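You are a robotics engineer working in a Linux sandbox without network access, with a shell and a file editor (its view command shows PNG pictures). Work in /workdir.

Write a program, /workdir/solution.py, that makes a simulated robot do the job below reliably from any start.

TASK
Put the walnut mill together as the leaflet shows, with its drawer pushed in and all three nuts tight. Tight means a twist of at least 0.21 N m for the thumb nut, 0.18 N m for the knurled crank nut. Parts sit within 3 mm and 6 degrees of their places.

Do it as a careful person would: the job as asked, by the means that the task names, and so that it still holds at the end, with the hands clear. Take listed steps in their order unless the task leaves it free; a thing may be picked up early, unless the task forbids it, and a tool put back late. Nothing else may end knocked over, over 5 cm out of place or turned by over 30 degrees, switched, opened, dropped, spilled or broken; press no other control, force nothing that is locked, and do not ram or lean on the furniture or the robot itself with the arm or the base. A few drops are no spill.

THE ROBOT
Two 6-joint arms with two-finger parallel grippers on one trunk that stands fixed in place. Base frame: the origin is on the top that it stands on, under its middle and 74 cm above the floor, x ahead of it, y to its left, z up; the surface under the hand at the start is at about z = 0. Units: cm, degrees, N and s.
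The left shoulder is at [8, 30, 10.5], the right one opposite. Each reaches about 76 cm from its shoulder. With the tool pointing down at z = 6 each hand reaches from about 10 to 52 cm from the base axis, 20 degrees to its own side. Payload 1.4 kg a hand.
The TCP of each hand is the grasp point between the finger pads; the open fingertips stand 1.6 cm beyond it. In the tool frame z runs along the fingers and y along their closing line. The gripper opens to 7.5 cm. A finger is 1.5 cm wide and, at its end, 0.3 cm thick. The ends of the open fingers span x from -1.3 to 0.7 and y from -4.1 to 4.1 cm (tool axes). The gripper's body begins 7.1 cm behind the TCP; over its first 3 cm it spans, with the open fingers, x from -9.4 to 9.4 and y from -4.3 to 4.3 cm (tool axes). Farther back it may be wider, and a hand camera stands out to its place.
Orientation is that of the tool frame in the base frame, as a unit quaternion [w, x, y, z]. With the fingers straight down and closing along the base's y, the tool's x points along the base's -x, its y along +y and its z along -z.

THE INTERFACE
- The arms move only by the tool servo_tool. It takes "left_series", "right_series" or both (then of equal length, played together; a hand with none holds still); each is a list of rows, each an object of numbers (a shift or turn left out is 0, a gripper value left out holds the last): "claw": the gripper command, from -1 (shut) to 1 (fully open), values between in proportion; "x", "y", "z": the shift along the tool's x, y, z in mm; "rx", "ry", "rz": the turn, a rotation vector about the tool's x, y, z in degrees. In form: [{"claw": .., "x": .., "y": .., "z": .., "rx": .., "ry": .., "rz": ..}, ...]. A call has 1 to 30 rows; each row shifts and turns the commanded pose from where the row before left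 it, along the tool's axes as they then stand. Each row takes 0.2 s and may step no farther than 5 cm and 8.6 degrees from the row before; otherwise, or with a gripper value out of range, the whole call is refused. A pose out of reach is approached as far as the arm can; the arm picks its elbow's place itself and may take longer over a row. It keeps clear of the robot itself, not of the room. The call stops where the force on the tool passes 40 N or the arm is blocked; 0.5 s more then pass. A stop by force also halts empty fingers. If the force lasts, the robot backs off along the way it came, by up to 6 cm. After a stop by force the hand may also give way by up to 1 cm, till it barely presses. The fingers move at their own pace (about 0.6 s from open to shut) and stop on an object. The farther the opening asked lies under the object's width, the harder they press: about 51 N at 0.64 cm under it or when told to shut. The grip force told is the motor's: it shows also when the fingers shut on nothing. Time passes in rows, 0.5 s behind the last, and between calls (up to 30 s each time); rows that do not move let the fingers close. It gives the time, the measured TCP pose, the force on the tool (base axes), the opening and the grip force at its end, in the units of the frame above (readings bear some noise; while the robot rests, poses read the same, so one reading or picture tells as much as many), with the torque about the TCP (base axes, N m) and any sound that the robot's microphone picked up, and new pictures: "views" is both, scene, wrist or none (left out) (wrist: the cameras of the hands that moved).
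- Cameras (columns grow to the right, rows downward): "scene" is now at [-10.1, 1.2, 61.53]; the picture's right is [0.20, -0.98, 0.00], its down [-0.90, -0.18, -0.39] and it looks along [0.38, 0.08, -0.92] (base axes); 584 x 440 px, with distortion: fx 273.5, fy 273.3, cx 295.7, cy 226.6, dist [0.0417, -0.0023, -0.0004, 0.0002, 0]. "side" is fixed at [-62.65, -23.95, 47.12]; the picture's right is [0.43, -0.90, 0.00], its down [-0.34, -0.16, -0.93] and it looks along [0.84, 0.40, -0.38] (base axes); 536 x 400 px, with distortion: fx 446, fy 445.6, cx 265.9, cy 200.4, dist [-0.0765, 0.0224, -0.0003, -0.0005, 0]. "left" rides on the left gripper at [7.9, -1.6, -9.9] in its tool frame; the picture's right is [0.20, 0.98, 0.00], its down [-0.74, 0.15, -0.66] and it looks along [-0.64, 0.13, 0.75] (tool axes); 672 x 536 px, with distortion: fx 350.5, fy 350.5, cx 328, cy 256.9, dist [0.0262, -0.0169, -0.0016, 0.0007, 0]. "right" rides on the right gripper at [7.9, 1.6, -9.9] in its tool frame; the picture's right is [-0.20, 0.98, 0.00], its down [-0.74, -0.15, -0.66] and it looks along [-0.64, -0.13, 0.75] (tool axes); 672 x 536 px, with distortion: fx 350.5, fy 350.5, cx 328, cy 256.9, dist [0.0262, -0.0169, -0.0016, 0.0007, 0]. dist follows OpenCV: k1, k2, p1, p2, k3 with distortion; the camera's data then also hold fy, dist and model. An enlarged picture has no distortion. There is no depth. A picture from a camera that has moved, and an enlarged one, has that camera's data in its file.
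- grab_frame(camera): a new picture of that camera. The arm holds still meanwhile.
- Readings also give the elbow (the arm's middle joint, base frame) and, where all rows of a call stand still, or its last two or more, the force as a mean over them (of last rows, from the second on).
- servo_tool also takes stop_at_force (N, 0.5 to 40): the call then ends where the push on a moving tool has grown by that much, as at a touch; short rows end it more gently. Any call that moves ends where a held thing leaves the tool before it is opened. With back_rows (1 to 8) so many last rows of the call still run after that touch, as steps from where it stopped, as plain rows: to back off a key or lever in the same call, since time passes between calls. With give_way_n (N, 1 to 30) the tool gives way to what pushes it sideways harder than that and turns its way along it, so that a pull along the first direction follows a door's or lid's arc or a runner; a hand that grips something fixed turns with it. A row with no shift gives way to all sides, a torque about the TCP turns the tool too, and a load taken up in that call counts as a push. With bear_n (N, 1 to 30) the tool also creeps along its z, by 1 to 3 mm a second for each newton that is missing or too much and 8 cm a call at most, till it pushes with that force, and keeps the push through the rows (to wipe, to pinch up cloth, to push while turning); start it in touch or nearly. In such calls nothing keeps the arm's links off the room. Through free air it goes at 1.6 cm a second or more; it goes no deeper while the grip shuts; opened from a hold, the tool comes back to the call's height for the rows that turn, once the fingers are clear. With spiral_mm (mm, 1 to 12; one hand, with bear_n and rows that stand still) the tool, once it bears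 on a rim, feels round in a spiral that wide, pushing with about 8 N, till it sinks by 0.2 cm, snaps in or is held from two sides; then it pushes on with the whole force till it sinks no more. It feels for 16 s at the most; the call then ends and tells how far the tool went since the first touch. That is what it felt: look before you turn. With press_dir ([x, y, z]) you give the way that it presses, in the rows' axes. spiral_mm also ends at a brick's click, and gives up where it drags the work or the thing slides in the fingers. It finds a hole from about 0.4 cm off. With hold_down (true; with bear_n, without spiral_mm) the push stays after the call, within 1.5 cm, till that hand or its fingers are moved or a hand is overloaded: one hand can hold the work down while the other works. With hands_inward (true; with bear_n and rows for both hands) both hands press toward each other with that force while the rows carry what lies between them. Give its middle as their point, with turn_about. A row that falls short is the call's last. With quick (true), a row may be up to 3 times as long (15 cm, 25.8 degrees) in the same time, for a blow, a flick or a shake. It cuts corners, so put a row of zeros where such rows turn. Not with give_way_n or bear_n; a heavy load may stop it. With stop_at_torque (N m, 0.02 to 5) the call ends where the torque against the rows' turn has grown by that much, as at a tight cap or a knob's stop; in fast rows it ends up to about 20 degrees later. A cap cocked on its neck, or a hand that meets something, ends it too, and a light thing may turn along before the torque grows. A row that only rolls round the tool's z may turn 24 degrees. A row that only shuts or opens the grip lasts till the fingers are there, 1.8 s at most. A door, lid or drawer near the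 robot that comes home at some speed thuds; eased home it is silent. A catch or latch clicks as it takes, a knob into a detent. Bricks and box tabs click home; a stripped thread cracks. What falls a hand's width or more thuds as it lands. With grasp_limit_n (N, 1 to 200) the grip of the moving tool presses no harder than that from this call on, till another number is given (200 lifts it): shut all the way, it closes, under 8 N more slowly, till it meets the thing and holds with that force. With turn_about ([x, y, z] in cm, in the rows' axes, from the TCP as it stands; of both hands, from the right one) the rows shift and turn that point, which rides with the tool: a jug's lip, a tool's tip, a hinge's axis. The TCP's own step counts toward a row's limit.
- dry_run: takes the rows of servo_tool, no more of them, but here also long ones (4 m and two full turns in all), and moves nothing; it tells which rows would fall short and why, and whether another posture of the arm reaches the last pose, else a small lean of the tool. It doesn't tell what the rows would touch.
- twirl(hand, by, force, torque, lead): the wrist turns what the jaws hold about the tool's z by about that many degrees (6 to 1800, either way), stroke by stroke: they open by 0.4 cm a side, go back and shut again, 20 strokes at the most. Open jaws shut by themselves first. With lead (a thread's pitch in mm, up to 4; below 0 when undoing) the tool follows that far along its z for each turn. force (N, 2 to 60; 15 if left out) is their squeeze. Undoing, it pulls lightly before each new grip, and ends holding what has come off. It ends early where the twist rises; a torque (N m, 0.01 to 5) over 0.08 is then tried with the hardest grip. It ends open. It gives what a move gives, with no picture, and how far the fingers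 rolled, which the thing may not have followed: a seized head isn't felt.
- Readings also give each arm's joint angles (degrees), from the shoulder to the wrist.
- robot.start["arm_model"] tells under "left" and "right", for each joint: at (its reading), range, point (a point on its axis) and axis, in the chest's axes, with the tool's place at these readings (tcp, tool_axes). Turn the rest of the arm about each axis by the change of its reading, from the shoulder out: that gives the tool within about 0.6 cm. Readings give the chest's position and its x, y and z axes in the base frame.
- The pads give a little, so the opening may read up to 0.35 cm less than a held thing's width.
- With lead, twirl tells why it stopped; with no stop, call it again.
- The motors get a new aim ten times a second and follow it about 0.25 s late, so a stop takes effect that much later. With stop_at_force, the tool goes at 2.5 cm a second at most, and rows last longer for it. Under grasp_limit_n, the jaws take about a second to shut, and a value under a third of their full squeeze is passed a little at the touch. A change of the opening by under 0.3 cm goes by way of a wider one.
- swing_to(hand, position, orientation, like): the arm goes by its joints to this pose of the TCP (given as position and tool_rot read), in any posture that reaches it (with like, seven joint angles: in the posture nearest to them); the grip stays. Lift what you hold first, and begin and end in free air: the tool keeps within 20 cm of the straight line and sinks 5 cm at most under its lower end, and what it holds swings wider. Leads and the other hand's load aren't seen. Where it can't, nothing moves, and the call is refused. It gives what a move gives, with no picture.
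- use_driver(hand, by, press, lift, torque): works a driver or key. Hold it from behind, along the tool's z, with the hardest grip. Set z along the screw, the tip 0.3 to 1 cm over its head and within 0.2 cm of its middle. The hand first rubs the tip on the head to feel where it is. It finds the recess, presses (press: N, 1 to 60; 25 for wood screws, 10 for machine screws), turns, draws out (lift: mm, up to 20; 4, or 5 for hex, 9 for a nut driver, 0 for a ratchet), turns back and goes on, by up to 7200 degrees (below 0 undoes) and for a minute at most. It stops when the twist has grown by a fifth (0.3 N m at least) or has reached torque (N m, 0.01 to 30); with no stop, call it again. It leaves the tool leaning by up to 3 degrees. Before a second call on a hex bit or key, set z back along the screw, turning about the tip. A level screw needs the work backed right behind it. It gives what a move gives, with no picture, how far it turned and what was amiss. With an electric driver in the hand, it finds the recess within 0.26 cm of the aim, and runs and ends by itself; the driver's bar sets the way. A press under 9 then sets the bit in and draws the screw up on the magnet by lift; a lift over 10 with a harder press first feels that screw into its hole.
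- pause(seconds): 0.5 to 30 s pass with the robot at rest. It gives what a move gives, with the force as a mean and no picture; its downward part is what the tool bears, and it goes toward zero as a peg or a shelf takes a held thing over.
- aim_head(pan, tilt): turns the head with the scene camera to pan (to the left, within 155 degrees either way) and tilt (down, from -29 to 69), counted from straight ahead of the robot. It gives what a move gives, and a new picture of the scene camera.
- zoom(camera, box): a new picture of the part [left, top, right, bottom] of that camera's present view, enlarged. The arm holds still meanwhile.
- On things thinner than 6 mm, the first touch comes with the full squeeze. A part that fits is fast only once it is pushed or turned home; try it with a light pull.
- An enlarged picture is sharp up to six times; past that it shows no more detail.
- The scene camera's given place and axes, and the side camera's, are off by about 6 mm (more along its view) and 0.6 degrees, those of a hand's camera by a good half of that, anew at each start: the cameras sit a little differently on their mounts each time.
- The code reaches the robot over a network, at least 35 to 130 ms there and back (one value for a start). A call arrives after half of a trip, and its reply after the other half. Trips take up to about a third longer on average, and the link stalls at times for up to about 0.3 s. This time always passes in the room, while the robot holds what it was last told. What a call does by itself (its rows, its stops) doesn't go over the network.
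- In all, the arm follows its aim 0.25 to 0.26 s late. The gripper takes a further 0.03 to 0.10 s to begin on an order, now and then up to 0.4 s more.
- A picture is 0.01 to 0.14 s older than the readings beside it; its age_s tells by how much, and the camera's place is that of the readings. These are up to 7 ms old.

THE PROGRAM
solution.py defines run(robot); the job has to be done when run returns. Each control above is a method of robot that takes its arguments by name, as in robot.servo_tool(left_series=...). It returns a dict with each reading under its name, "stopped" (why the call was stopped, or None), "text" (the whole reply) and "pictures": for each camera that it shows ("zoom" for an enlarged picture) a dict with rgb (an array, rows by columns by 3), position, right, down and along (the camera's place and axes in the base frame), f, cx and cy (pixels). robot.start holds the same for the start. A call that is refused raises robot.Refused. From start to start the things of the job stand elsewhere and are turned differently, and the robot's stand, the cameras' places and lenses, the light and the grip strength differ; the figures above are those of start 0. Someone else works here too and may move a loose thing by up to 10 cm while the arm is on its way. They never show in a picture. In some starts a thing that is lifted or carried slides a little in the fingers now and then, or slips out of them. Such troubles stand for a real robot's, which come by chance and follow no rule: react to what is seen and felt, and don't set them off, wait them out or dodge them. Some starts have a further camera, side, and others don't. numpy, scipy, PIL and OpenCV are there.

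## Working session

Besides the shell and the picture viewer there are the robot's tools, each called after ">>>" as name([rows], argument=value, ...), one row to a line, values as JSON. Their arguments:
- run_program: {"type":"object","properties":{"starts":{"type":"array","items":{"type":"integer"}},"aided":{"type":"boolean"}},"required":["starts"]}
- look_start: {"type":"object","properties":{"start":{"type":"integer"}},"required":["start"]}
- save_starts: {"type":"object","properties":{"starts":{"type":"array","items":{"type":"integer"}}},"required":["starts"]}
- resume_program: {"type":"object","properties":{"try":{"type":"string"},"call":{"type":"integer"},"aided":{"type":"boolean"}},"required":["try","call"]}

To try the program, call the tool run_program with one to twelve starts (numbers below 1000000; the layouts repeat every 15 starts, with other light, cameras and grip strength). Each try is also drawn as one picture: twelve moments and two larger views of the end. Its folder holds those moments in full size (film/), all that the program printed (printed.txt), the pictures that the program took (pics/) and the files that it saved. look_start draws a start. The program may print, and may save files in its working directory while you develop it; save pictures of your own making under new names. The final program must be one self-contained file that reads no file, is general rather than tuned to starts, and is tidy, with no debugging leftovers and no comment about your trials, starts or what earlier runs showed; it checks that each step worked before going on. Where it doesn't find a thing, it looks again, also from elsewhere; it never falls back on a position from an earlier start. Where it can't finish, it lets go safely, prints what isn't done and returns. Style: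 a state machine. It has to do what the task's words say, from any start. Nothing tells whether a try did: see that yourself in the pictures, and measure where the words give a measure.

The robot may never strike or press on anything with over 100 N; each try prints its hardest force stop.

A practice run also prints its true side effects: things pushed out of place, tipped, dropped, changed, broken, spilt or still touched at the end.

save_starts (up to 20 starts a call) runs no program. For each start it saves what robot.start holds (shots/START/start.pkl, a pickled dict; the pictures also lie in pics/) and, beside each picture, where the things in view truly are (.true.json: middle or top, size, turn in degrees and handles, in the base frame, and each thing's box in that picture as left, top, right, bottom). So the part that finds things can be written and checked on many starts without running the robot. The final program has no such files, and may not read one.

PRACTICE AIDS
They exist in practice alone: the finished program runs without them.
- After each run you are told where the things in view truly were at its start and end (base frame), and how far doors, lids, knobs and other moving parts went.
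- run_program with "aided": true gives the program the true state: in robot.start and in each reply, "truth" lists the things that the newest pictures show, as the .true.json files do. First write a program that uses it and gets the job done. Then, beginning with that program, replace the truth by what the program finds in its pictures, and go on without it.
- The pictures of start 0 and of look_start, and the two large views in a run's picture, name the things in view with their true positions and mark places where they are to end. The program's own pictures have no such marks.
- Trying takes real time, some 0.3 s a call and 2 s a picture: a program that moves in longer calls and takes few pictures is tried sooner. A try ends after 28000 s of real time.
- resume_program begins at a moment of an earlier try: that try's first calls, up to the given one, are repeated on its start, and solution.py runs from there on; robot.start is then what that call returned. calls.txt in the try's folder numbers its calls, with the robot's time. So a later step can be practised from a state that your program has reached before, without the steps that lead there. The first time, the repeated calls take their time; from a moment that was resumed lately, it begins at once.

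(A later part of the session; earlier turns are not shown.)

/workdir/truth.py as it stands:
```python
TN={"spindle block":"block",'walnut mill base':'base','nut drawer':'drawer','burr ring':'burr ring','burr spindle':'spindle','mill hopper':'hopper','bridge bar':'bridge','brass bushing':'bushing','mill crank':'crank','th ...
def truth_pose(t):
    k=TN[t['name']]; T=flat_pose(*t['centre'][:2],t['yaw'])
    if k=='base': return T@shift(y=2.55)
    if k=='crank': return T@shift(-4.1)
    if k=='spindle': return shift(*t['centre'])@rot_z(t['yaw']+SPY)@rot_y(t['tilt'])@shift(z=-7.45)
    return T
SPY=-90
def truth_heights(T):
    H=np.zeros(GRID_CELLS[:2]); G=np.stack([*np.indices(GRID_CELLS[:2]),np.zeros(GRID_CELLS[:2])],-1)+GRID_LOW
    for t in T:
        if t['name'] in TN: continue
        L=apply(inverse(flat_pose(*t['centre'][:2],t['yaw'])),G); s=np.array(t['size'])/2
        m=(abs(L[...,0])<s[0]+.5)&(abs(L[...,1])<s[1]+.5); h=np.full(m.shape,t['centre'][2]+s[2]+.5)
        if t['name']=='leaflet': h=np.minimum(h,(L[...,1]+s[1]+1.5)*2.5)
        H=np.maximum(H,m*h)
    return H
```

```bash
cd /workdir; wc -l src/*.py solution.py; grep -c "mistrust" src/*.py solution.py; grep -c joints_from_reading src/s10_geom.py; tail -1 solution.py; for d in runs/034* runs/032_start45 runs/030_start34; do echo $d $(find $d -type f | wc -l) $(du -sh $d | cut -f1); done; ls bak bak/src_j; ls /tmp; nproc; free -m
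```

```text
   253 src/s10_geom.py
   215 src/s20_shapes.py
    48 src/s25_parts.py
   163 src/s28_frames.py
   243 src/s30_fit.py
   237 src/s40_arm.py
   111 src/s45_kinds.py
    81 src/s47_steps.py
   446 src/s50_plan.py
   168 src/s60_find.py
   341 src/s70_skills.py
   479 src/s80_job.py
  2937 solution.py
  5722 total
src/s10_geom.py:0
src/s20_shapes.py:0
src/s25_parts.py:0
src/s28_frames.py:1
src/s30_fit.py:0
src/s40_arm.py:0
src/s45_kinds.py:0
src/s47_steps.py:0
src/s50_plan.py:0
src/s60_find.py:0
src/s70_skills.py:0
src/s80_job.py:2
solution.py:3
0
CFG=dict(until='s.setbacks>=6 or time.time()-t0>4500')
runs/034_start49 0 12K
runs/034_start50 0 12K
runs/034_start52 0 12K
runs/034_start55 0 12K
runs/034_start57 0 12K
runs/034_start58 0 12K
runs/034_start60 0 12K
runs/034_start61 0 12K
runs/034_start62 0 12K
runs/034_start63 0 12K
runs/034_start67 0 12K
runs/034_start68 0 12K
runs/032_start45 0 20K
runs/030_start34 331 243M
bak:
hooks_b.py
src_a
src_b
src_c
src_d
src_e
src_f
src_g
src_h
src_i
src_j
src_k

bak/src_j:
D.pkl
a
a.png
a.py
a.txt
b
b.png
b.py
b.txt
b0.png
b13.png
b2.py
b3.py
bash_jobs.1000
bash_tool_ab0008aa-5401-46e8-b1ab-2503a95f7d9b
c.png
c.py
c1.png
c1.py
c10.png
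c13.png
c14.png
c2.png
c2.py
c3.png
c3.py
c4.png
c6.png
c8.png
d.py
d0.jpg
d1.jpg
d10.jpg
d13.jpg
d14.jpg
d2.jpg
d3.jpg
d4.jpg
d5.jpg
d6.jpg
d7.jpg
d8.jpg
e.py
f.py
f1
f2
ff.sh
g.py
k.npy
k.png
k.py
keep.pkl
m.jpg
m.png
m0.png
m1.png
m2.jpg
m2.png
m3.png
n.py
o0.png
o1.png
o10.png
o13.png
o14.png
o2.png
o3.png
o4.png
o5.png
o6.png
o7.png
o8.png
r.py
s.sh
s1.py
t.py
y.py
2
               total        used        free      shared  buff/cache   available
Mem:            3984         361        2230          13        1647        3623
Swap:              0           0           0
```

```bash
cd /workdir && ls && ls src keep shots exp bak 2>&1 | head -120 && du -sh runs && df -h . && wc -l src/*.py
```

```text
__pycache__
bak
build.sh
dev.py
ed.py
exp
f.sh
hooks.py
keep
mont.py
ortho.py
pics
plot.py
runs
shots
solution.py
src
start0
t.sh
tr.sh
truth.py
turns.py
tw.py
v.py
bak:
hooks_b.py
src_a
src_b
src_c
src_d
src_e
src_f
src_g
src_h
src_i
src_j
src_k

exp:
e1.py
e2.py
e3.py
e4.py
e5.py
e6.py
logw.py
mv.py
x1.py
x2.py
x3.py
x4.py
x5.py
x6.py
x7.py

keep:
armerr.pkl
c1.py
c2.py
c3.py
c4.py
c5.py
c6.py
feas.py
plans.py
truths.json

shots:
0
1
10
11
12
13
14
2
3
4
5
6
7
8
9

src:
s10_geom.py
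s20_shapes.py
s25_parts.py
s28_frames.py
s30_fit.py
s40_arm.py
s45_kinds.py
s47_steps.py
s50_plan.py
s60_find.py
s70_skills.py
s80_job.py
5.9G	runs
Filesystem      Size  Used Avail Use% Mounted on
/dev/vda        252G  7.4G   74G  10% /
   253 src/s10_geom.py
   215 src/s20_shapes.py
    48 src/s25_parts.py
   163 src/s28_frames.py
   243 src/s30_fit.py
   237 src/s40_arm.py
   111 src/s45_kinds.py
    81 src/s47_steps.py
   446 src/s50_plan.py
   168 src/s60_find.py
   341 src/s70_skills.py
   479 src/s80_job.py
  2785 total
```

```bash
cd /workdir && for d in runs/*; do echo "$d $(find $d -type f | wc -l) $(du -sm $d | cut -f1)"; done | tail -80
```

```text
runs/010_start11 6 3
runs/010_start26 6 3
runs/011_start11 5 2
runs/011_start26 5 2
runs/011_start41 5 2
runs/011_start56 5 2
runs/012_start3 63 49
runs/012_start7 36 26
runs/013_start14 9 4
runs/013_start6 17 10
runs/014_start11 30 22
runs/014_start3 131 124
runs/014_start7 51 43
runs/014_start8 30 22
runs/015_start3 15 12
runs/016_start3 13 9
runs/017_start0 181 159
runs/017_start11 179 154
runs/017_start3 204 187
runs/017_start7 235 215
runs/018_start21 171 134
runs/018_start22 203 172
runs/018_start25 135 114
runs/018_start29 206 159
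runs/018_start71 10 6
runs/019_start19 28 9
runs/019_start23 13 4
runs/019_start28 13 4
runs/019_start44 53 28
runs/020_start23 31 15
runs/020_start24 31 13
runs/020_start27 31 14
runs/020_start28 37 23
runs/021_start30 39 21
runs/021_start31 62 39
runs/021_start33 39 20
runs/021_start37 127 106
runs/022_start30 402 360
runs/022_start31 341 316
runs/022_start33 425 349
runs/022_start37 310 291
runs/023_start37 99 90
runs/024_start37 64 58
runs/025_start37 19 15
runs/026_start37 19 15
runs/027_start3 86 70
runs/028_start32 203 184
runs/028_start34 154 118
runs/028_start35 124 99
runs/028_start36 247 240
runs/029_start36 69 67
runs/030_start34 331 243
runs/030_start35 318 202
runs/030_start40 273 160
runs/030_start43 280 197
runs/031_start38 542 317
runs/031_start39 342 210
runs/031_start42 256 144
runs/031_start86 228 129
runs/032_start45 0 1
runs/032_start46 0 1
runs/032_start47 0 1
runs/032_start48 0 1
runs/032_start51 0 1
runs/032_start53 0 1
runs/032_start54 0 1
runs/032_start59 0 1
runs/033_start1 0 1
runs/034_start49 0 1
runs/034_start50 0 1
runs/034_start52 0 1
runs/034_start55 0 1
runs/034_start57 0 1
runs/034_start58 0 1
runs/034_start60 0 1
runs/034_start61 0 1
runs/034_start62 0 1
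runs/034_start63 0 1
runs/034_start67 0 1
runs/034_start68 0 1
```

```bash
cd /workdir && ls -la . src keep bak/src_i bak/src_j | head -100; cat build.sh; wc solution.py src/*; grep -c "mistrust\|allow_for_sag\|table_votes" src/* solution.py
```

```text
.:
total 260
drwxr-xr-x  11 agent agent   4096 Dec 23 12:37 .
drwxr-xr-x  22 root  root    4096 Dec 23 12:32 ..
drwxr-xr-x   2 agent agent   4096 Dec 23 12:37 __pycache__
drwxr-xr-x  13 agent agent   4096 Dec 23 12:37 bak
-rwxr-xr-x   1 agent agent    271 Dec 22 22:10 build.sh
-rw-r--r--   1 agent agent   7590 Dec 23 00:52 dev.py
-rw-r--r--   1 agent agent    533 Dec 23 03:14 ed.py
drwxr-xr-x   2 agent agent   4096 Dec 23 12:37 exp
-rw-r--r--   1 agent agent    181 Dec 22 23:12 f.sh
-rw-r--r--   1 agent agent   9838 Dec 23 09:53 hooks.py
drwxr-xr-x   2 agent agent   4096 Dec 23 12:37 keep
-rw-r--r--   1 agent agent    769 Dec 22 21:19 mont.py
-rw-r--r--   1 agent agent   1240 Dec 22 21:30 ortho.py
drwxr-xr-x   2 agent agent   4096 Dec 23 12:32 pics
-rw-r--r--   1 agent agent   1236 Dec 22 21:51 plot.py
drwxr-xr-x 103 agent agent   4096 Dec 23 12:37 runs
drwxr-xr-x  17 agent agent   4096 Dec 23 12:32 shots
-rw-r--r--   1 agent agent 145263 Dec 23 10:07 solution.py
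drwxr-xr-x   2 agent agent   4096 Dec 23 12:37 src
drwxr-xr-x   3 agent agent   4096 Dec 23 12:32 start0
-rwxr-xr-x   1 agent agent    142 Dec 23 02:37 t.sh
-rwxr-xr-x   1 agent agent    267 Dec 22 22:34 tr.sh
-rw-r--r--   1 agent agent   1046 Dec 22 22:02 truth.py
-rw-r--r--   1 agent agent   1231 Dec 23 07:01 turns.py
-rw-r--r--   1 agent agent    572 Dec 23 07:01 tw.py
-rw-r--r--   1 agent agent    285 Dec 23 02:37 v.py

bak/src_i:
total 164
drwxr-xr-x  2 agent agent  4096 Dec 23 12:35 .
drwxr-xr-x 13 agent agent  4096 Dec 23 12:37 ..
-rw-r--r--  1 agent agent  8400 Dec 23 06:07 s10_geom.py
-rw-r--r--  1 agent agent  9488 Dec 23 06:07 s20_shapes.py
-rw-r--r--  1 agent agent  2293 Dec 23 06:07 s25_parts.py
-rw-r--r--  1 agent agent  6211 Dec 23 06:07 s28_frames.py
-rw-r--r--  1 agent agent 12210 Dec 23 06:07 s30_fit.py
-rw-r--r--  1 agent agent 11339 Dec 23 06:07 s40_arm.py
-rw-r--r--  1 agent agent  5252 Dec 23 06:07 s45_kinds.py
-rw-r--r--  1 agent agent  4310 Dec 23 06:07 s47_steps.py
-rw-r--r--  1 agent agent 24139 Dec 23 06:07 s50_plan.py
-rw-r--r--  1 agent agent  9655 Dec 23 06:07 s60_find.py
-rw-r--r--  1 agent agent 17645 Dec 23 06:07 s70_skills.py
-rw-r--r--  1 agent agent 22210 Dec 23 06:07 s80_job.py

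bak/src_j:
total 8
drwxr-xr-x  2 agent agent 4096 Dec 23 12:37 .
drwxr-xr-x 13 agent agent 4096 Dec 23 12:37 ..

keep:
total 144
drwxr-xr-x  2 agent agent  4096 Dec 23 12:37 .
drwxr-xr-x 11 agent agent  4096 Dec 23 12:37 ..
-rw-r--r--  1 agent agent 72295 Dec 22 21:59 armerr.pkl
-rw-r--r--  1 agent agent  1688 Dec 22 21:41 c1.py
-rw-r--r--  1 agent agent  3680 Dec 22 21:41 c2.py
-rw-r--r--  1 agent agent  2063 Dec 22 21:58 c3.py
-rw-r--r--  1 agent agent  1659 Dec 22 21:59 c4.py
-rw-r--r--  1 agent agent  2016 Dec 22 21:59 c5.py
-rw-r--r--  1 agent agent  1865 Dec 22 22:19 c6.py
-rw-r--r--  1 agent agent  2161 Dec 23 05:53 feas.py
-rw-r--r--  1 agent agent  1191 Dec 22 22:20 plans.py
-rw-r--r--  1 agent agent 31547 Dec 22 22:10 truths.json

src:
total 168
drwxr-xr-x  2 agent agent  4096 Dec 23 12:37 .
drwxr-xr-x 11 agent agent  4096 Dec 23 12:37 ..
-rw-r--r--  1 agent agent  8216 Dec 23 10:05 s10_geom.py
-rw-r--r--  1 agent agent  9488 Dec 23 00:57 s20_shapes.py
-rw-r--r--  1 agent agent  2293 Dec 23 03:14 s25_parts.py
-rw-r--r--  1 agent agent  6364 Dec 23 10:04 s28_frames.py
-rw-r--r--  1 agent agent 12210 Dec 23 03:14 s30_fit.py
-rw-r--r--  1 agent agent 11923 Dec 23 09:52 s40_arm.py
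-rw-r--r--  1 agent agent  5498 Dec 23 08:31 s45_kinds.py
-rw-r--r--  1 agent agent  4310 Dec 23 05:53 s47_steps.py
-rw-r--r--  1 agent agent 24581 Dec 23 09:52 s50_plan.py
-rw-r--r--  1 agent agent  9655 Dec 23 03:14 s60_find.py
-rw-r--r--  1 agent agent 17716 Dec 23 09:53 s70_skills.py
-rw-r--r--  1 agent agent 23116 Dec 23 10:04 s80_job.py
#!/bin/bash
# usage: build.sh "dict(cfg)" [experiment file]   |  build.sh final
cd /workdir
if [ "$1" = final ]; then cat src/s*.py > solution.py; else { cat src/s*.py hooks.py $2; echo "CFG=$1"; } > solution.py; fi
python3 -m py_compile solution.py && wc -l solution.py
  2937  16145 145263 solution.py
   253   1112   8216 src/s10_geom.py
   215   1099   9488 src/s20_shapes.py
    48    295   2293 src/s25_parts.py
   163    685   6364 src/s28_frames.py
   243   1350  12210 src/s30_fit.py
   237   1453  11923 src/s40_arm.py
   111    673   5498 src/s45_kinds.py
    81    572   4310 src/s47_steps.py
   446   2959  24581 src/s50_plan.py
   168   1050   9655 src/s60_find.py
   341   1936  17716 src/s70_skills.py
   479   2277  23116 src/s80_job.py
  5722  31606 280633 total
src/s10_geom.py:0
src/s20_shapes.py:0
src/s25_parts.py:0
src/s28_frames.py:1
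src/s30_fit.py:0
src/s40_arm.py:2
src/s45_kinds.py:0
src/s47_steps.py:0
src/s50_plan.py:0
src/s60_find.py:0
src/s70_skills.py:6
src/s80_job.py:2
solution.py:12
```

```bash
cd /workdir && cat src/s10_geom.py src/s20_shapes.py src/s25_parts.py
```

```text
import math
from collections import namedtuple
from contextlib import contextmanager, suppress
from functools import cached_property
from itertools import product

import cv2
import numpy as np
from scipy import ndimage
from scipy.optimize import least_squares
from scipy.sparse.csgraph import dijkstra
from scipy.spatial import ConvexHull
from scipy.spatial.distance import cdist
from scipy.spatial.transform import Rotation

# ----------------------------------------------------------------------------
# Geometry. Lengths are in cm, angles in degrees, poses are 4 x 4 matrices.
# ----------------------------------------------------------------------------

UP = np.array([0.0, 0.0, 1.0])
SIDES = ("left", "right")
RANDOM = np.random.default_rng(0)


def vec(*values):
    return np.array(values, float)


def norm(v):
    return float(np.linalg.norm(v))


def unit(v):
    return np.asarray(v, float) / max(norm(v), 1e-12)


def wrap(angle, period=360.0):
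    return (angle + period / 2) % period - period / 2


def turn(rotvec):
    """The rotation matrix of a rotation vector."""
    return cv2.Rodrigues(np.radians(np.asarray(rotvec, float)))[0]


def rotvec_of(rot):
    return Rotation.from_matrix(rot[:3, :3]).as_rotvec(degrees=True)


def pose(rot=None, at=(0, 0, 0)):
    out = np.eye(4)
    if rot is not None:
        out[:3, :3] = rot[:3, :3]
    out[:3, 3] = at
    return out


def shift(x=0.0, y=0.0, z=0.0):
    return pose(None, (x, y, z))


def moved(poses, by):
    """One or many poses, shifted along the base's axes."""
    out = np.array(poses)
    out[..., :3, 3] += by
    return out


def hinge(axis, angle):
    """Poses turned about a coordinate axis by one or many angles."""
    out = np.zeros(np.shape(angle) + (4, 4)) + np.eye(4)
    i, j = (axis + 1) % 3, (axis + 2) % 3
    out[..., i, i] = out[..., j, j] = np.cos(np.radians(angle))
    out[..., j, i] = np.sin(np.radians(angle))
    out[..., i, j] = -out[..., j, i]
    return out


def rot_x(angle):
    return hinge(0, angle)


def rot_y(angle):
    return hinge(1, angle)


def rot_z(angle):
    return hinge(2, angle)


def flat_pose(x, y, yaw=0.0, z=0.0):
    return shift(x, y, z) @ rot_z(yaw)


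def twisted(twist):
    """The pose of six numbers: a shift and a rotation vector."""
    return pose(turn(twist[3:]), twist[:3])


def twist_of(t):
    return vec(*t[:3, 3], *rotvec_of(t))


def twist_map(t):
    """Takes a small twist of a frame to the twist of the pose t that hangs on it."""
    out = np.kron(np.eye(2), t[:3, :3].T)
    out[:3, 3:] = np.radians(t[:3, :3].T @ np.cross(np.eye(3), t[:3, 3]).T)
    return out


def inverse(t):
    return np.linalg.inv(t)


def apply(t, points):
    """Points moved by one pose, or by each of many."""
    turned = np.asarray(points, float) @ np.swapaxes(t[..., :3, :3], -1, -2)
    return turned + (t[:3, 3] if t.ndim == 2 else t[..., None, :3, 3])


def yaw_of(t):
    return math.degrees(math.atan2(t[1, 0] - t[0, 1], t[0, 0] + t[1, 1]))


def bearing(v):
    return math.degrees(math.atan2(v[1], v[0]))


def heading(angle):
    return vec(math.cos(math.radians(angle)), math.sin(math.radians(angle)), 0)


def angle_between(a, b):
    return math.degrees(math.atan2(norm(np.cross(a, b)), float(np.dot(a, b))))


def tilt_of(t):
    return angle_between(t[:3, 2], UP)


def gap(a, b):
    """How far two poses lie apart: distance and angle."""
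    return norm(a[:3, 3] - b[:3, 3]), norm(rotvec_of(a[:3, :3].T @ b[:3, :3]))


def blend(a, b, share):
    rot = a[:3, :3] @ turn(share * rotvec_of(a[:3, :3].T @ b[:3, :3]))
    return pose(rot, a[:3, 3] + share * (b[:3, 3] - a[:3, 3]))


def aligning(a, b):
    """The least rotation that takes the direction a to b."""
    return turn(unit(np.cross(a, b)) * angle_between(a, b))


def turned_about(rot, point):
    return pose(rot, point - rot[:3, :3] @ point)


DOWN = pose(np.diag([-1.0, 1.0, -1.0]))


def tool_pose(at, azimuth, lean=0.0):
    """The tool at a point, its fingers leaning from straight down toward an azimuth."""
    return pose(rot_z(azimuth) @ rot_y(-lean) @ DOWN, at)


# ----------------------------------------------------------------------------
# Kinematics. Joints: swivel, shoulder, elbow, pitch, yaw, roll, counted alike for both arms.
# ----------------------------------------------------------------------------

ROOT = {"left": vec(6, 30, 10.5), "right": vec(6, -30, 10.5)}
SHOULDER_OUT, UPPER_ARM, FOREARM, FOREARM_RISE = 2.0, 26.4, 24.5, 6.0
WRIST, HAND, HAND_OFFSET = 7.4, 16.63, 4.4
JOINT_LOW = {"left": vec(-173, -88, 24, -88, -88, -118), "right": vec(-148, -88, 24, -88, -88, -118)}
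JOINT_HIGH = {"left": vec(148, 118, 175, 88, 88, 118), "right": vec(173, 118, 175, 88, 88, 118)}


def links(side, q):
    """For one or many postures, the frames of swivel, upper arm, forearm, wrist, hand root, hand and tool."""
    q = np.moveaxis(np.asarray(q, float), -1, 0)
    swivel = shift(*ROOT[side]) @ rot_z(q[0])
    upper = swivel @ moved(rot_y(q[1]), (SHOULDER_OUT, 0, 0))
    fore = upper @ moved(rot_y(q[2] - 90), (0, 0, UPPER_ARM))
    wrist = fore @ moved(rot_y(q[3] - 90), (FOREARM, 0, FOREARM_RISE))
    root = wrist @ moved(rot_x(-q[4]), (0, 0, -WRIST))
    hand = root @ rot_z(-q[5])
    tool = hand @ pose(DOWN, (-HAND_OFFSET, 0, -HAND))
    return swivel, upper, fore, wrist, root, hand, tool


def forward(side, q):
    return links(side, q)[-1]


def solve(side, tools):
    """The joint angles for one or many tool poses; where the arm is too short, the elbow is past its end."""
    tools = np.asarray(tools, float)
    x, z = tools[..., :3, 0], tools[..., :3, 2]
    w = tools[..., :3, 3] - HAND_OFFSET * x - HAND * z - ROOT[side]
    swivel = np.arctan2(w[..., 1], w[..., 0])
    c, s = np.cos(swivel), np.sin(swivel)
    z_out, z_side = z[..., 0] * c + z[..., 1] * s, z[..., 1] * c - z[..., 0] * s
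    x_out, x_side = x[..., 0] * c + x[..., 1] * s, x[..., 1] * c - x[..., 0] * s
    lean = np.arctan2(z_out, -z[..., 2])
    yaw = -np.arcsin(np.clip(z_side, -1, 1))
    x_ahead = x_out * np.cos(lean) + x[..., 2] * np.sin(lean)
    x_up = x[..., 2] * np.cos(lean) - x_out * np.sin(lean)
    roll = np.arctan2(x_side * np.cos(yaw) - x_up * np.sin(yaw), -x_ahead)
    out = np.hypot(w[..., 0], w[..., 1]) - WRIST * np.sin(lean) - SHOULDER_OUT
    up = w[..., 2] + WRIST * np.cos(lean)
    fore = math.hypot(FOREARM, FOREARM_RISE)
    bend = np.arccos(np.clip((out ** 2 + up ** 2 - UPPER_ARM ** 2 - fore ** 2) / (2 * UPPER_ARM * fore), -1, 1))
    shoulder = np.arctan2(out, up) - np.arctan2(fore * np.sin(bend), UPPER_ARM + fore * np.cos(bend))
    elbow = bend + math.atan2(FOREARM_RISE, FOREARM)
    pitch = math.pi - lean - shoulder - elbow
    return np.degrees(np.stack([swivel, shoulder, elbow, pitch, yaw, roll], -1))


def joint_room(side, q):
    """How many degrees the joints keep from their ends (negative: out of reach)."""
    return np.minimum(q - JOINT_LOW[side], JOINT_HIGH[side] - q).min(-1)


def within_reach(side, tool):
    """The nearest tool pose that the joints allow; the tool turns rather than leaves its place."""
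    q, low, high = solve(side, tool), JOINT_LOW[side], JOINT_HIGH[side]
    if joint_room(side, q) > 0:
        return tool

    def miss(joints):
        return twist_of(inverse(tool) @ forward(side, joints)) * np.repeat((1, 0.1), 3)

    return forward(side, least_squares(miss, np.clip(q, low + 0.1, high - 0.1), bounds=(low, high), max_nfev=30).x)


def read_tool(reply, side):
    w, x, y, z = reply[side + "_tool_rot"]
    return pose(Rotation.from_quat([x, y, z, w]).as_matrix(), reply[side + "_position"])


def row_between(a, b):
    """The servo row that takes the commanded pose a to b."""
    step = inverse(a) @ b
    return dict(zip(("x", "y", "z", "rx", "ry", "rz"), map(float, (*step[:3, 3] * 10, *rotvec_of(step)))))


def jacobian(side, q):
    """The tool's shift (cm) and turn (degrees), in base axes, for a degree of each joint."""
    *frames, tool = links(side, q)
    axes = np.array([sign * f[:3, k] for f, k, sign in zip(frames, (2, 1, 1, 1, 0, 2), (1, 1, 1, 1, -1, -1))])
    arms = tool[:3, 3] - np.array([f[:3, 3] for f in frames])
    return np.vstack([np.radians(np.cross(axes, arms)).T, axes.T])


# ----------------------------------------------------------------------------
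# Solid models: they give the edges to look for, what hides what, and clearances.
# ----------------------------------------------------------------------------

EDGE_STEP = 0.12
ALL_ROUND = np.array([unit(v) for v in product((-1, 0, 1), repeat=3)])


class Solid:
    """A primitive at a pose within its shape, less the primitives cut out of it."""

    def __init__(self, low, high, at, cuts):
        self.low, self.high = np.asarray(low, float), np.asarray(high, float)
        self.at = np.eye(4) if at is None else at
        self.back = inverse(self.at)
        self.cuts = cuts

    def contains(self, points):
        inside = self.fills(apply(self.back, points))
        for cut in self.cuts:
            inside[inside] = ~cut.contains(points[inside])
        return inside

    def blocks(self, points, eye):
        """Which of the points this solid hides from the eye."""
        local = apply(self.back, points)
        ray = apply(self.back, eye) - local + 1e-9
        a, b = (self.low - local) / ray, (self.high - local) / ray
        enter = np.maximum(np.minimum(a, b).max(1), 0)
        leave = np.minimum(np.maximum(a, b).min(1), 1)
        hit = leave > enter
        if hit.any():
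            share = enter[hit, None] + (leave - enter)[hit, None] * np.linspace(0.01, 0.99, 24)
            hit[hit] = self.contains(points[hit, None] + share[..., None] * (eye - points[hit, None])).any(1)
        return hit

    def placed(self, points, tangents):
        points, tangents = np.vstack([np.zeros((0, 3))] + points), np.vstack([np.zeros((0, 3))] + tangents)
        return apply(self.at, points), tangents @ self.at[:3, :3].T

    def lines(self, pairs):
        points, tangents = [], []
        for a, b in pairs:
            n = max(1, round(norm(b - a) / EDGE_STEP))
            points.append(a + (b - a) * ((np.arange(n) + 0.5) / n)[:, None])
            tangents.append(np.tile(unit(b - a), (n, 1)))
        return self.placed(points, tangents)

    def outline(self, eye):
        return self.lines([])


class Prism(Solid):
    """The convex solid between two polygons whose corners correspond."""

    def __init__(self, first, second, at=None, cuts=()):
        self.first, self.second = np.array(first, float), np.array(second, float)
        self.corners = np.vstack([self.first, self.second])
        self.planes = np.unique(ConvexHull(self.corners).equations.round(6), axis=0)
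        super().__init__(self.corners.min(0), self.corners.max(0), at, cuts)

    def fills(self, local):
        return (local @ self.planes[:, :3].T < -self.planes[:, 3]).all(-1)

    def creases(self):
        a, b = self.first, self.second
        return self.lines([*zip(a, b), *zip(a, np.roll(a, 1, 0)), *zip(b, np.roll(b, 1, 0))])


def box(x, y, z, **more):
    """A box; each extent is a pair of bounds or a half width."""
    (x0, x1), (y0, y1), (z0, z1) = [e if isinstance(e, tuple) else (-e, e) for e in (x, y, z)]
    plan = [(x0, y0), (x1, y0), (x1, y1), (x0, y1)]
    return Prism([(*p, z0) for p in plan], [(*p, z1) for p in plan], **more)


class Lathe(Solid):
    """A solid of revolution about z, from (radius, height) pairs in rising order."""

    def __init__(self, *profile, at=None, cuts=()):
        self.radii, self.heights = np.array(profile, float).T
        self.heights = self.heights + 1e-6 * np.arange(len(profile))
        r = self.radii.max()
        ring = np.array([heading(a) for a in range(0, 360, 20)])
        self.corners = np.vstack([ring * r + UP * z for r, z in profile])
        super().__init__((-r, -r, self.heights[0]), (r, r, self.heights[-1]), at, cuts)

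    def fills(self, local):
        return np.hypot(local[..., 0], local[..., 1]) < np.interp(local[..., 2], self.heights, self.radii, 0, 0)

    def creases(self):
        points, tangents = [], []
        for r, z in zip(self.radii, self.heights):
            a = np.linspace(0, 2 * math.pi, max(12, round(2 * math.pi * r / EDGE_STEP)), endpoint=False)
            points.append(np.stack([r * np.cos(a), r * np.sin(a), z + 0 * a], 1))
            tangents.append(np.stack([-np.sin(a), np.cos(a), 0 * a], 1))
        return self.placed(points, tangents)

    def outline(self, eye):
        eye = apply(self.back, eye)
        pairs = []
        for r0, r1, z0, z1 in zip(self.radii, self.radii[1:], self.heights, self.heights[1:]):
            cosine = (r0 + (r1 - r0) * (eye[2] - z0) / (z1 - z0)) / max(norm(eye[:2]), 1e-6)
            if abs(cosine) < 1 and z1 - z0 > 0.15:
                for sign in (-1, 1):
                    way = heading(bearing(eye) + sign * math.degrees(math.acos(cosine)))
                    pairs.append((way * r0 + UP * z0, way * r1 + UP * z1))
        return self.lines(pairs)


class Shape:
    """A union of solids. Edges within the vague solids are not looked for."""

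    def __init__(self, *solids, vague=()):
        self.solids, self.vague = solids, vague
        self.lumps = [apply(s.at, s.corners) for s in solids]
        self.corners = np.vstack(self.lumps)
        self.hull = self.corners[np.unique((self.corners @ ALL_ROUND.T).argmax(0))]
        self.low, self.high = self.corners.min(0), self.corners.max(0)
        self.middle = (self.low + self.high) / 2
        self.radius = float(np.linalg.norm(self.corners - self.middle, axis=1).max())
        self.cell = min(0.3, self.radius / 20)

    def contains(self, points):
        return np.any([s.contains(points) for s in self.solids], 0)

    def on_surface(self, pieces, creased):
        """Of candidate edge points, those on the surface, with tangents and outward directions."""
        points, tangents = (np.vstack(column) for column in zip(*pieces))
        u = np.cross(tangents, (0.53, 0.31, 0.79))
        u /= np.linalg.norm(u, axis=1, keepdims=True)
        a = np.linspace(0, 2 * math.pi, 36 if creased else 8, endpoint=False)[:, None]
        around = u[:, None] * np.cos(a) + np.cross(tangents, u)[:, None] * np.sin(a)
        inside = self.contains(points[:, None] + 0.015 * around)
        share = inside.mean(1)
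        keep = (share > 0.05) & (share < 0.95) & (abs(share - 0.5) > 0.09 if creased else True)
        for solid in self.vague:
            keep &= ~solid.contains(points)
        out = -(around * inside[..., None]).sum(1)[keep]
        return points[keep], tangents[keep], out / (np.linalg.norm(out, axis=1, keepdims=True) + 1e-9)

    @cached_property
    def creases(self):
        return self.on_surface([p.creases() for s in self.solids for p in (s, *s.cuts)], True)

    def edges(self, eye):
        outline = self.on_surface([s.outline(eye) for s in self.solids], False)
        return [np.vstack(pair) for pair in zip(self.creases, outline)]

    def blocks(self, points, eye):
        ray = points - eye
        share = np.clip(ray @ (self.middle - eye) / (ray ** 2).sum(1), 0, 1)
        open_ = np.flatnonzero(np.linalg.norm(eye + share[:, None] * ray - self.middle, axis=1) < self.radius)
        hidden = np.zeros(len(points), bool)
        for solid in self.solids:
            if len(open_):
                hit = solid.blocks(points[open_], eye)
                hidden[open_[hit]] = True
                open_ = open_[~hit]
        return hidden

    @cached_property
    def field(self):
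        """The first grid point, the signed distances on the grid, and points on the skin."""
        half = np.ceil(((self.high - self.low) / 2 + 1.5) / self.cell)
        axes = [m + self.cell * np.arange(-n, n + 1) for m, n in zip(self.middle, half)]
        grid = np.stack(np.meshgrid(*axes, indexing="ij"), -1)
        inside = self.contains(grid)
        depth = ndimage.distance_transform_edt(inside)
        signed = np.where(inside, 0.5 - depth, ndimage.distance_transform_edt(~inside) - 0.5) * self.cell
        skin = grid[depth == 1]
        skin = skin[np.argsort(-np.linalg.norm(skin - self.middle, axis=1))]
        first = np.unique(np.floor(skin / (self.radius / 3.2)), axis=0, return_index=True)[1]
        return grid[0, 0, 0].copy(), signed.astype(np.float32), skin[first]

    @property
    def skin(self):
        return self.field[2]

    @cached_property
    def core(self):
        """Points strewn through the inside."""
        points = RANDOM.uniform(self.low, self.high, (4000, 3))
        return points[self.contains(points)][:400]

    def distance(self, points):
        origin, signed, _ = self.field
        index = (points - origin) / self.cell
        held = np.clip(index, 0, np.array(signed.shape) - 1)
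        near = ndimage.map_coordinates(signed, held.T, order=1)
        return near + 0.8 * self.cell * np.linalg.norm(index - held, axis=1)


class Balls:
    """A rough shape of spheres."""

    def __init__(self, centres, radii):
        self.centres, self.radii = centres, radii

    @property
    def lumps(self):
        return self.centres[:, None] + self.radii[:, None, None] * ALL_ROUND

    def blocks(self, points, eye):
        offsets = self.centres - eye
        apart = np.linalg.norm(offsets, axis=1) > self.radii + 2
        length = np.linalg.norm(points - eye, axis=1, keepdims=True)
        along = (points - eye) / length @ offsets[apart].T
        aside = (offsets[apart] ** 2).sum(1) - along ** 2
        return ((aside < self.radii[apart] ** 2) & (along > 0) & (along < length)).any(1)

    def distance(self, points):
        return (cdist(points, self.centres) - self.radii).min(1)


# ----------------------------------------------------------------------------
# The mill's parts. Each has its origin on its axis, at its lower end; the front is toward -y.
# ----------------------------------------------------------------------------

POSTS = (5.38, -5.38)


def rod(radius, low, high, **more):
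    return Lathe((radius, low), (radius, high), **more)


def nut_shape(radius, bore):
    collar = 0.62 * radius
    return Shape(Lathe((collar, 0), (collar, 0.5), (radius, 0.5), (radius, 1.4), cuts=[rod(bore, 0, 1.4)]))


BASE = Shape(
    box(7.47, (-11.48, 6.36), (0, 1.52)),
    box(6.21, 6.03, (1.52, 9.3), cuts=[box(4.6, (-7, 5), (1.5, 6.0)), rod(2.1, 5, 9.4)]),
    box(6.86, 6.43, (9.3, 9.8), cuts=[rod(2.0, 9.3, 9.8)]),
    rod(3.5, 9.8, 10.6, cuts=[rod(2.69, 9.8, 10.6), box(0.47, 4, (9.8, 10.601))]),
    rod(0.88, 6.2, 7.8, cuts=[rod(0.45, 6.6, 7.8)]),
    *[Lathe((0.4, 9.8), (0.4, 18.7), (0.3, 18.85), at=shift(x)) for x in POSTS])
DRAWER = Shape(
    box(4.4, (-3.8, 6.65), (0, 3.95), cuts=[box(4.05, (-3.45, 6.3), (0.3, 3.95))]),
    box(5.2, (-4.6, -3.8), (0, 4.5)),
    Lathe((0.9, -6.65), (0.9, -5.75), (0.4, -5.75), (0.4, -4.6), at=shift(z=2.4) @ rot_x(-90)))
RING = Shape(
    rod(2.6, 0, 2, cuts=[rod(1.85, 0, 2)]),
    *[box(0.39, reach, (0, 0.8)) for reach in ((2.5, 3.3), (-3.3, -2.5))])
SPINDLE = Shape(
    Lathe((0.4, 0), (0.4, 3.1), (1.65, 3.1), (0.85, 5.5), (0.6, 5.5), (0.6, 12.6)),
    box(0.4, 0.4, (12.6, 13.3)),
    rod(0.3, 13.3, 14.9))
HOPPER = Shape(Lathe((3.3, 0), (3.3, 1.2), (3.1, 1.2), (4.3, 4.2), (4.3, 5.4),
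                     cuts=[Lathe((2.68, 0), (2.68, 1.2), (4.0, 4.2), (4.0, 5.4))]))
BRIDGE = Shape(box(6.8, 1.5, (0, 1), cuts=[rod(0.96, 0, 1), *[rod(0.48, 0, 1, at=shift(x)) for x in POSTS]]))
BUSHING = Shape(Lathe((0.87, 0), (0.87, 1), (1.3, 1), (1.3, 2.1), cuts=[rod(0.65, 0, 2.1)]))
CRANK = Shape(
    rod(1.3, 0, 0.8, cuts=[box(0.48, 0.48, (0, 0.8))]),
    box((0.9, 9.3), 0.82, (0, 0.7)),
    Lathe((0.6, 0.7), (1.26, 2.15), (1.26, 3.75), (0.8, 4.4), at=shift(8.25)))
THUMB_NUT = nut_shape(1.48, 0.48)
CRANK_NUT = nut_shape(1.27, 0.385)
BLOCK = Shape(box(3.5, 3.5, (0, 3), cuts=[rod(0.48, 0, 3)]))
LEAFLET = Shape(Prism(*[[(x, 0, 0), (x, 15.1, 26.5), (x, 19, 0)] for x in (-21, 21)]), vague=[box(22, (15.3, 20), 27)])
```

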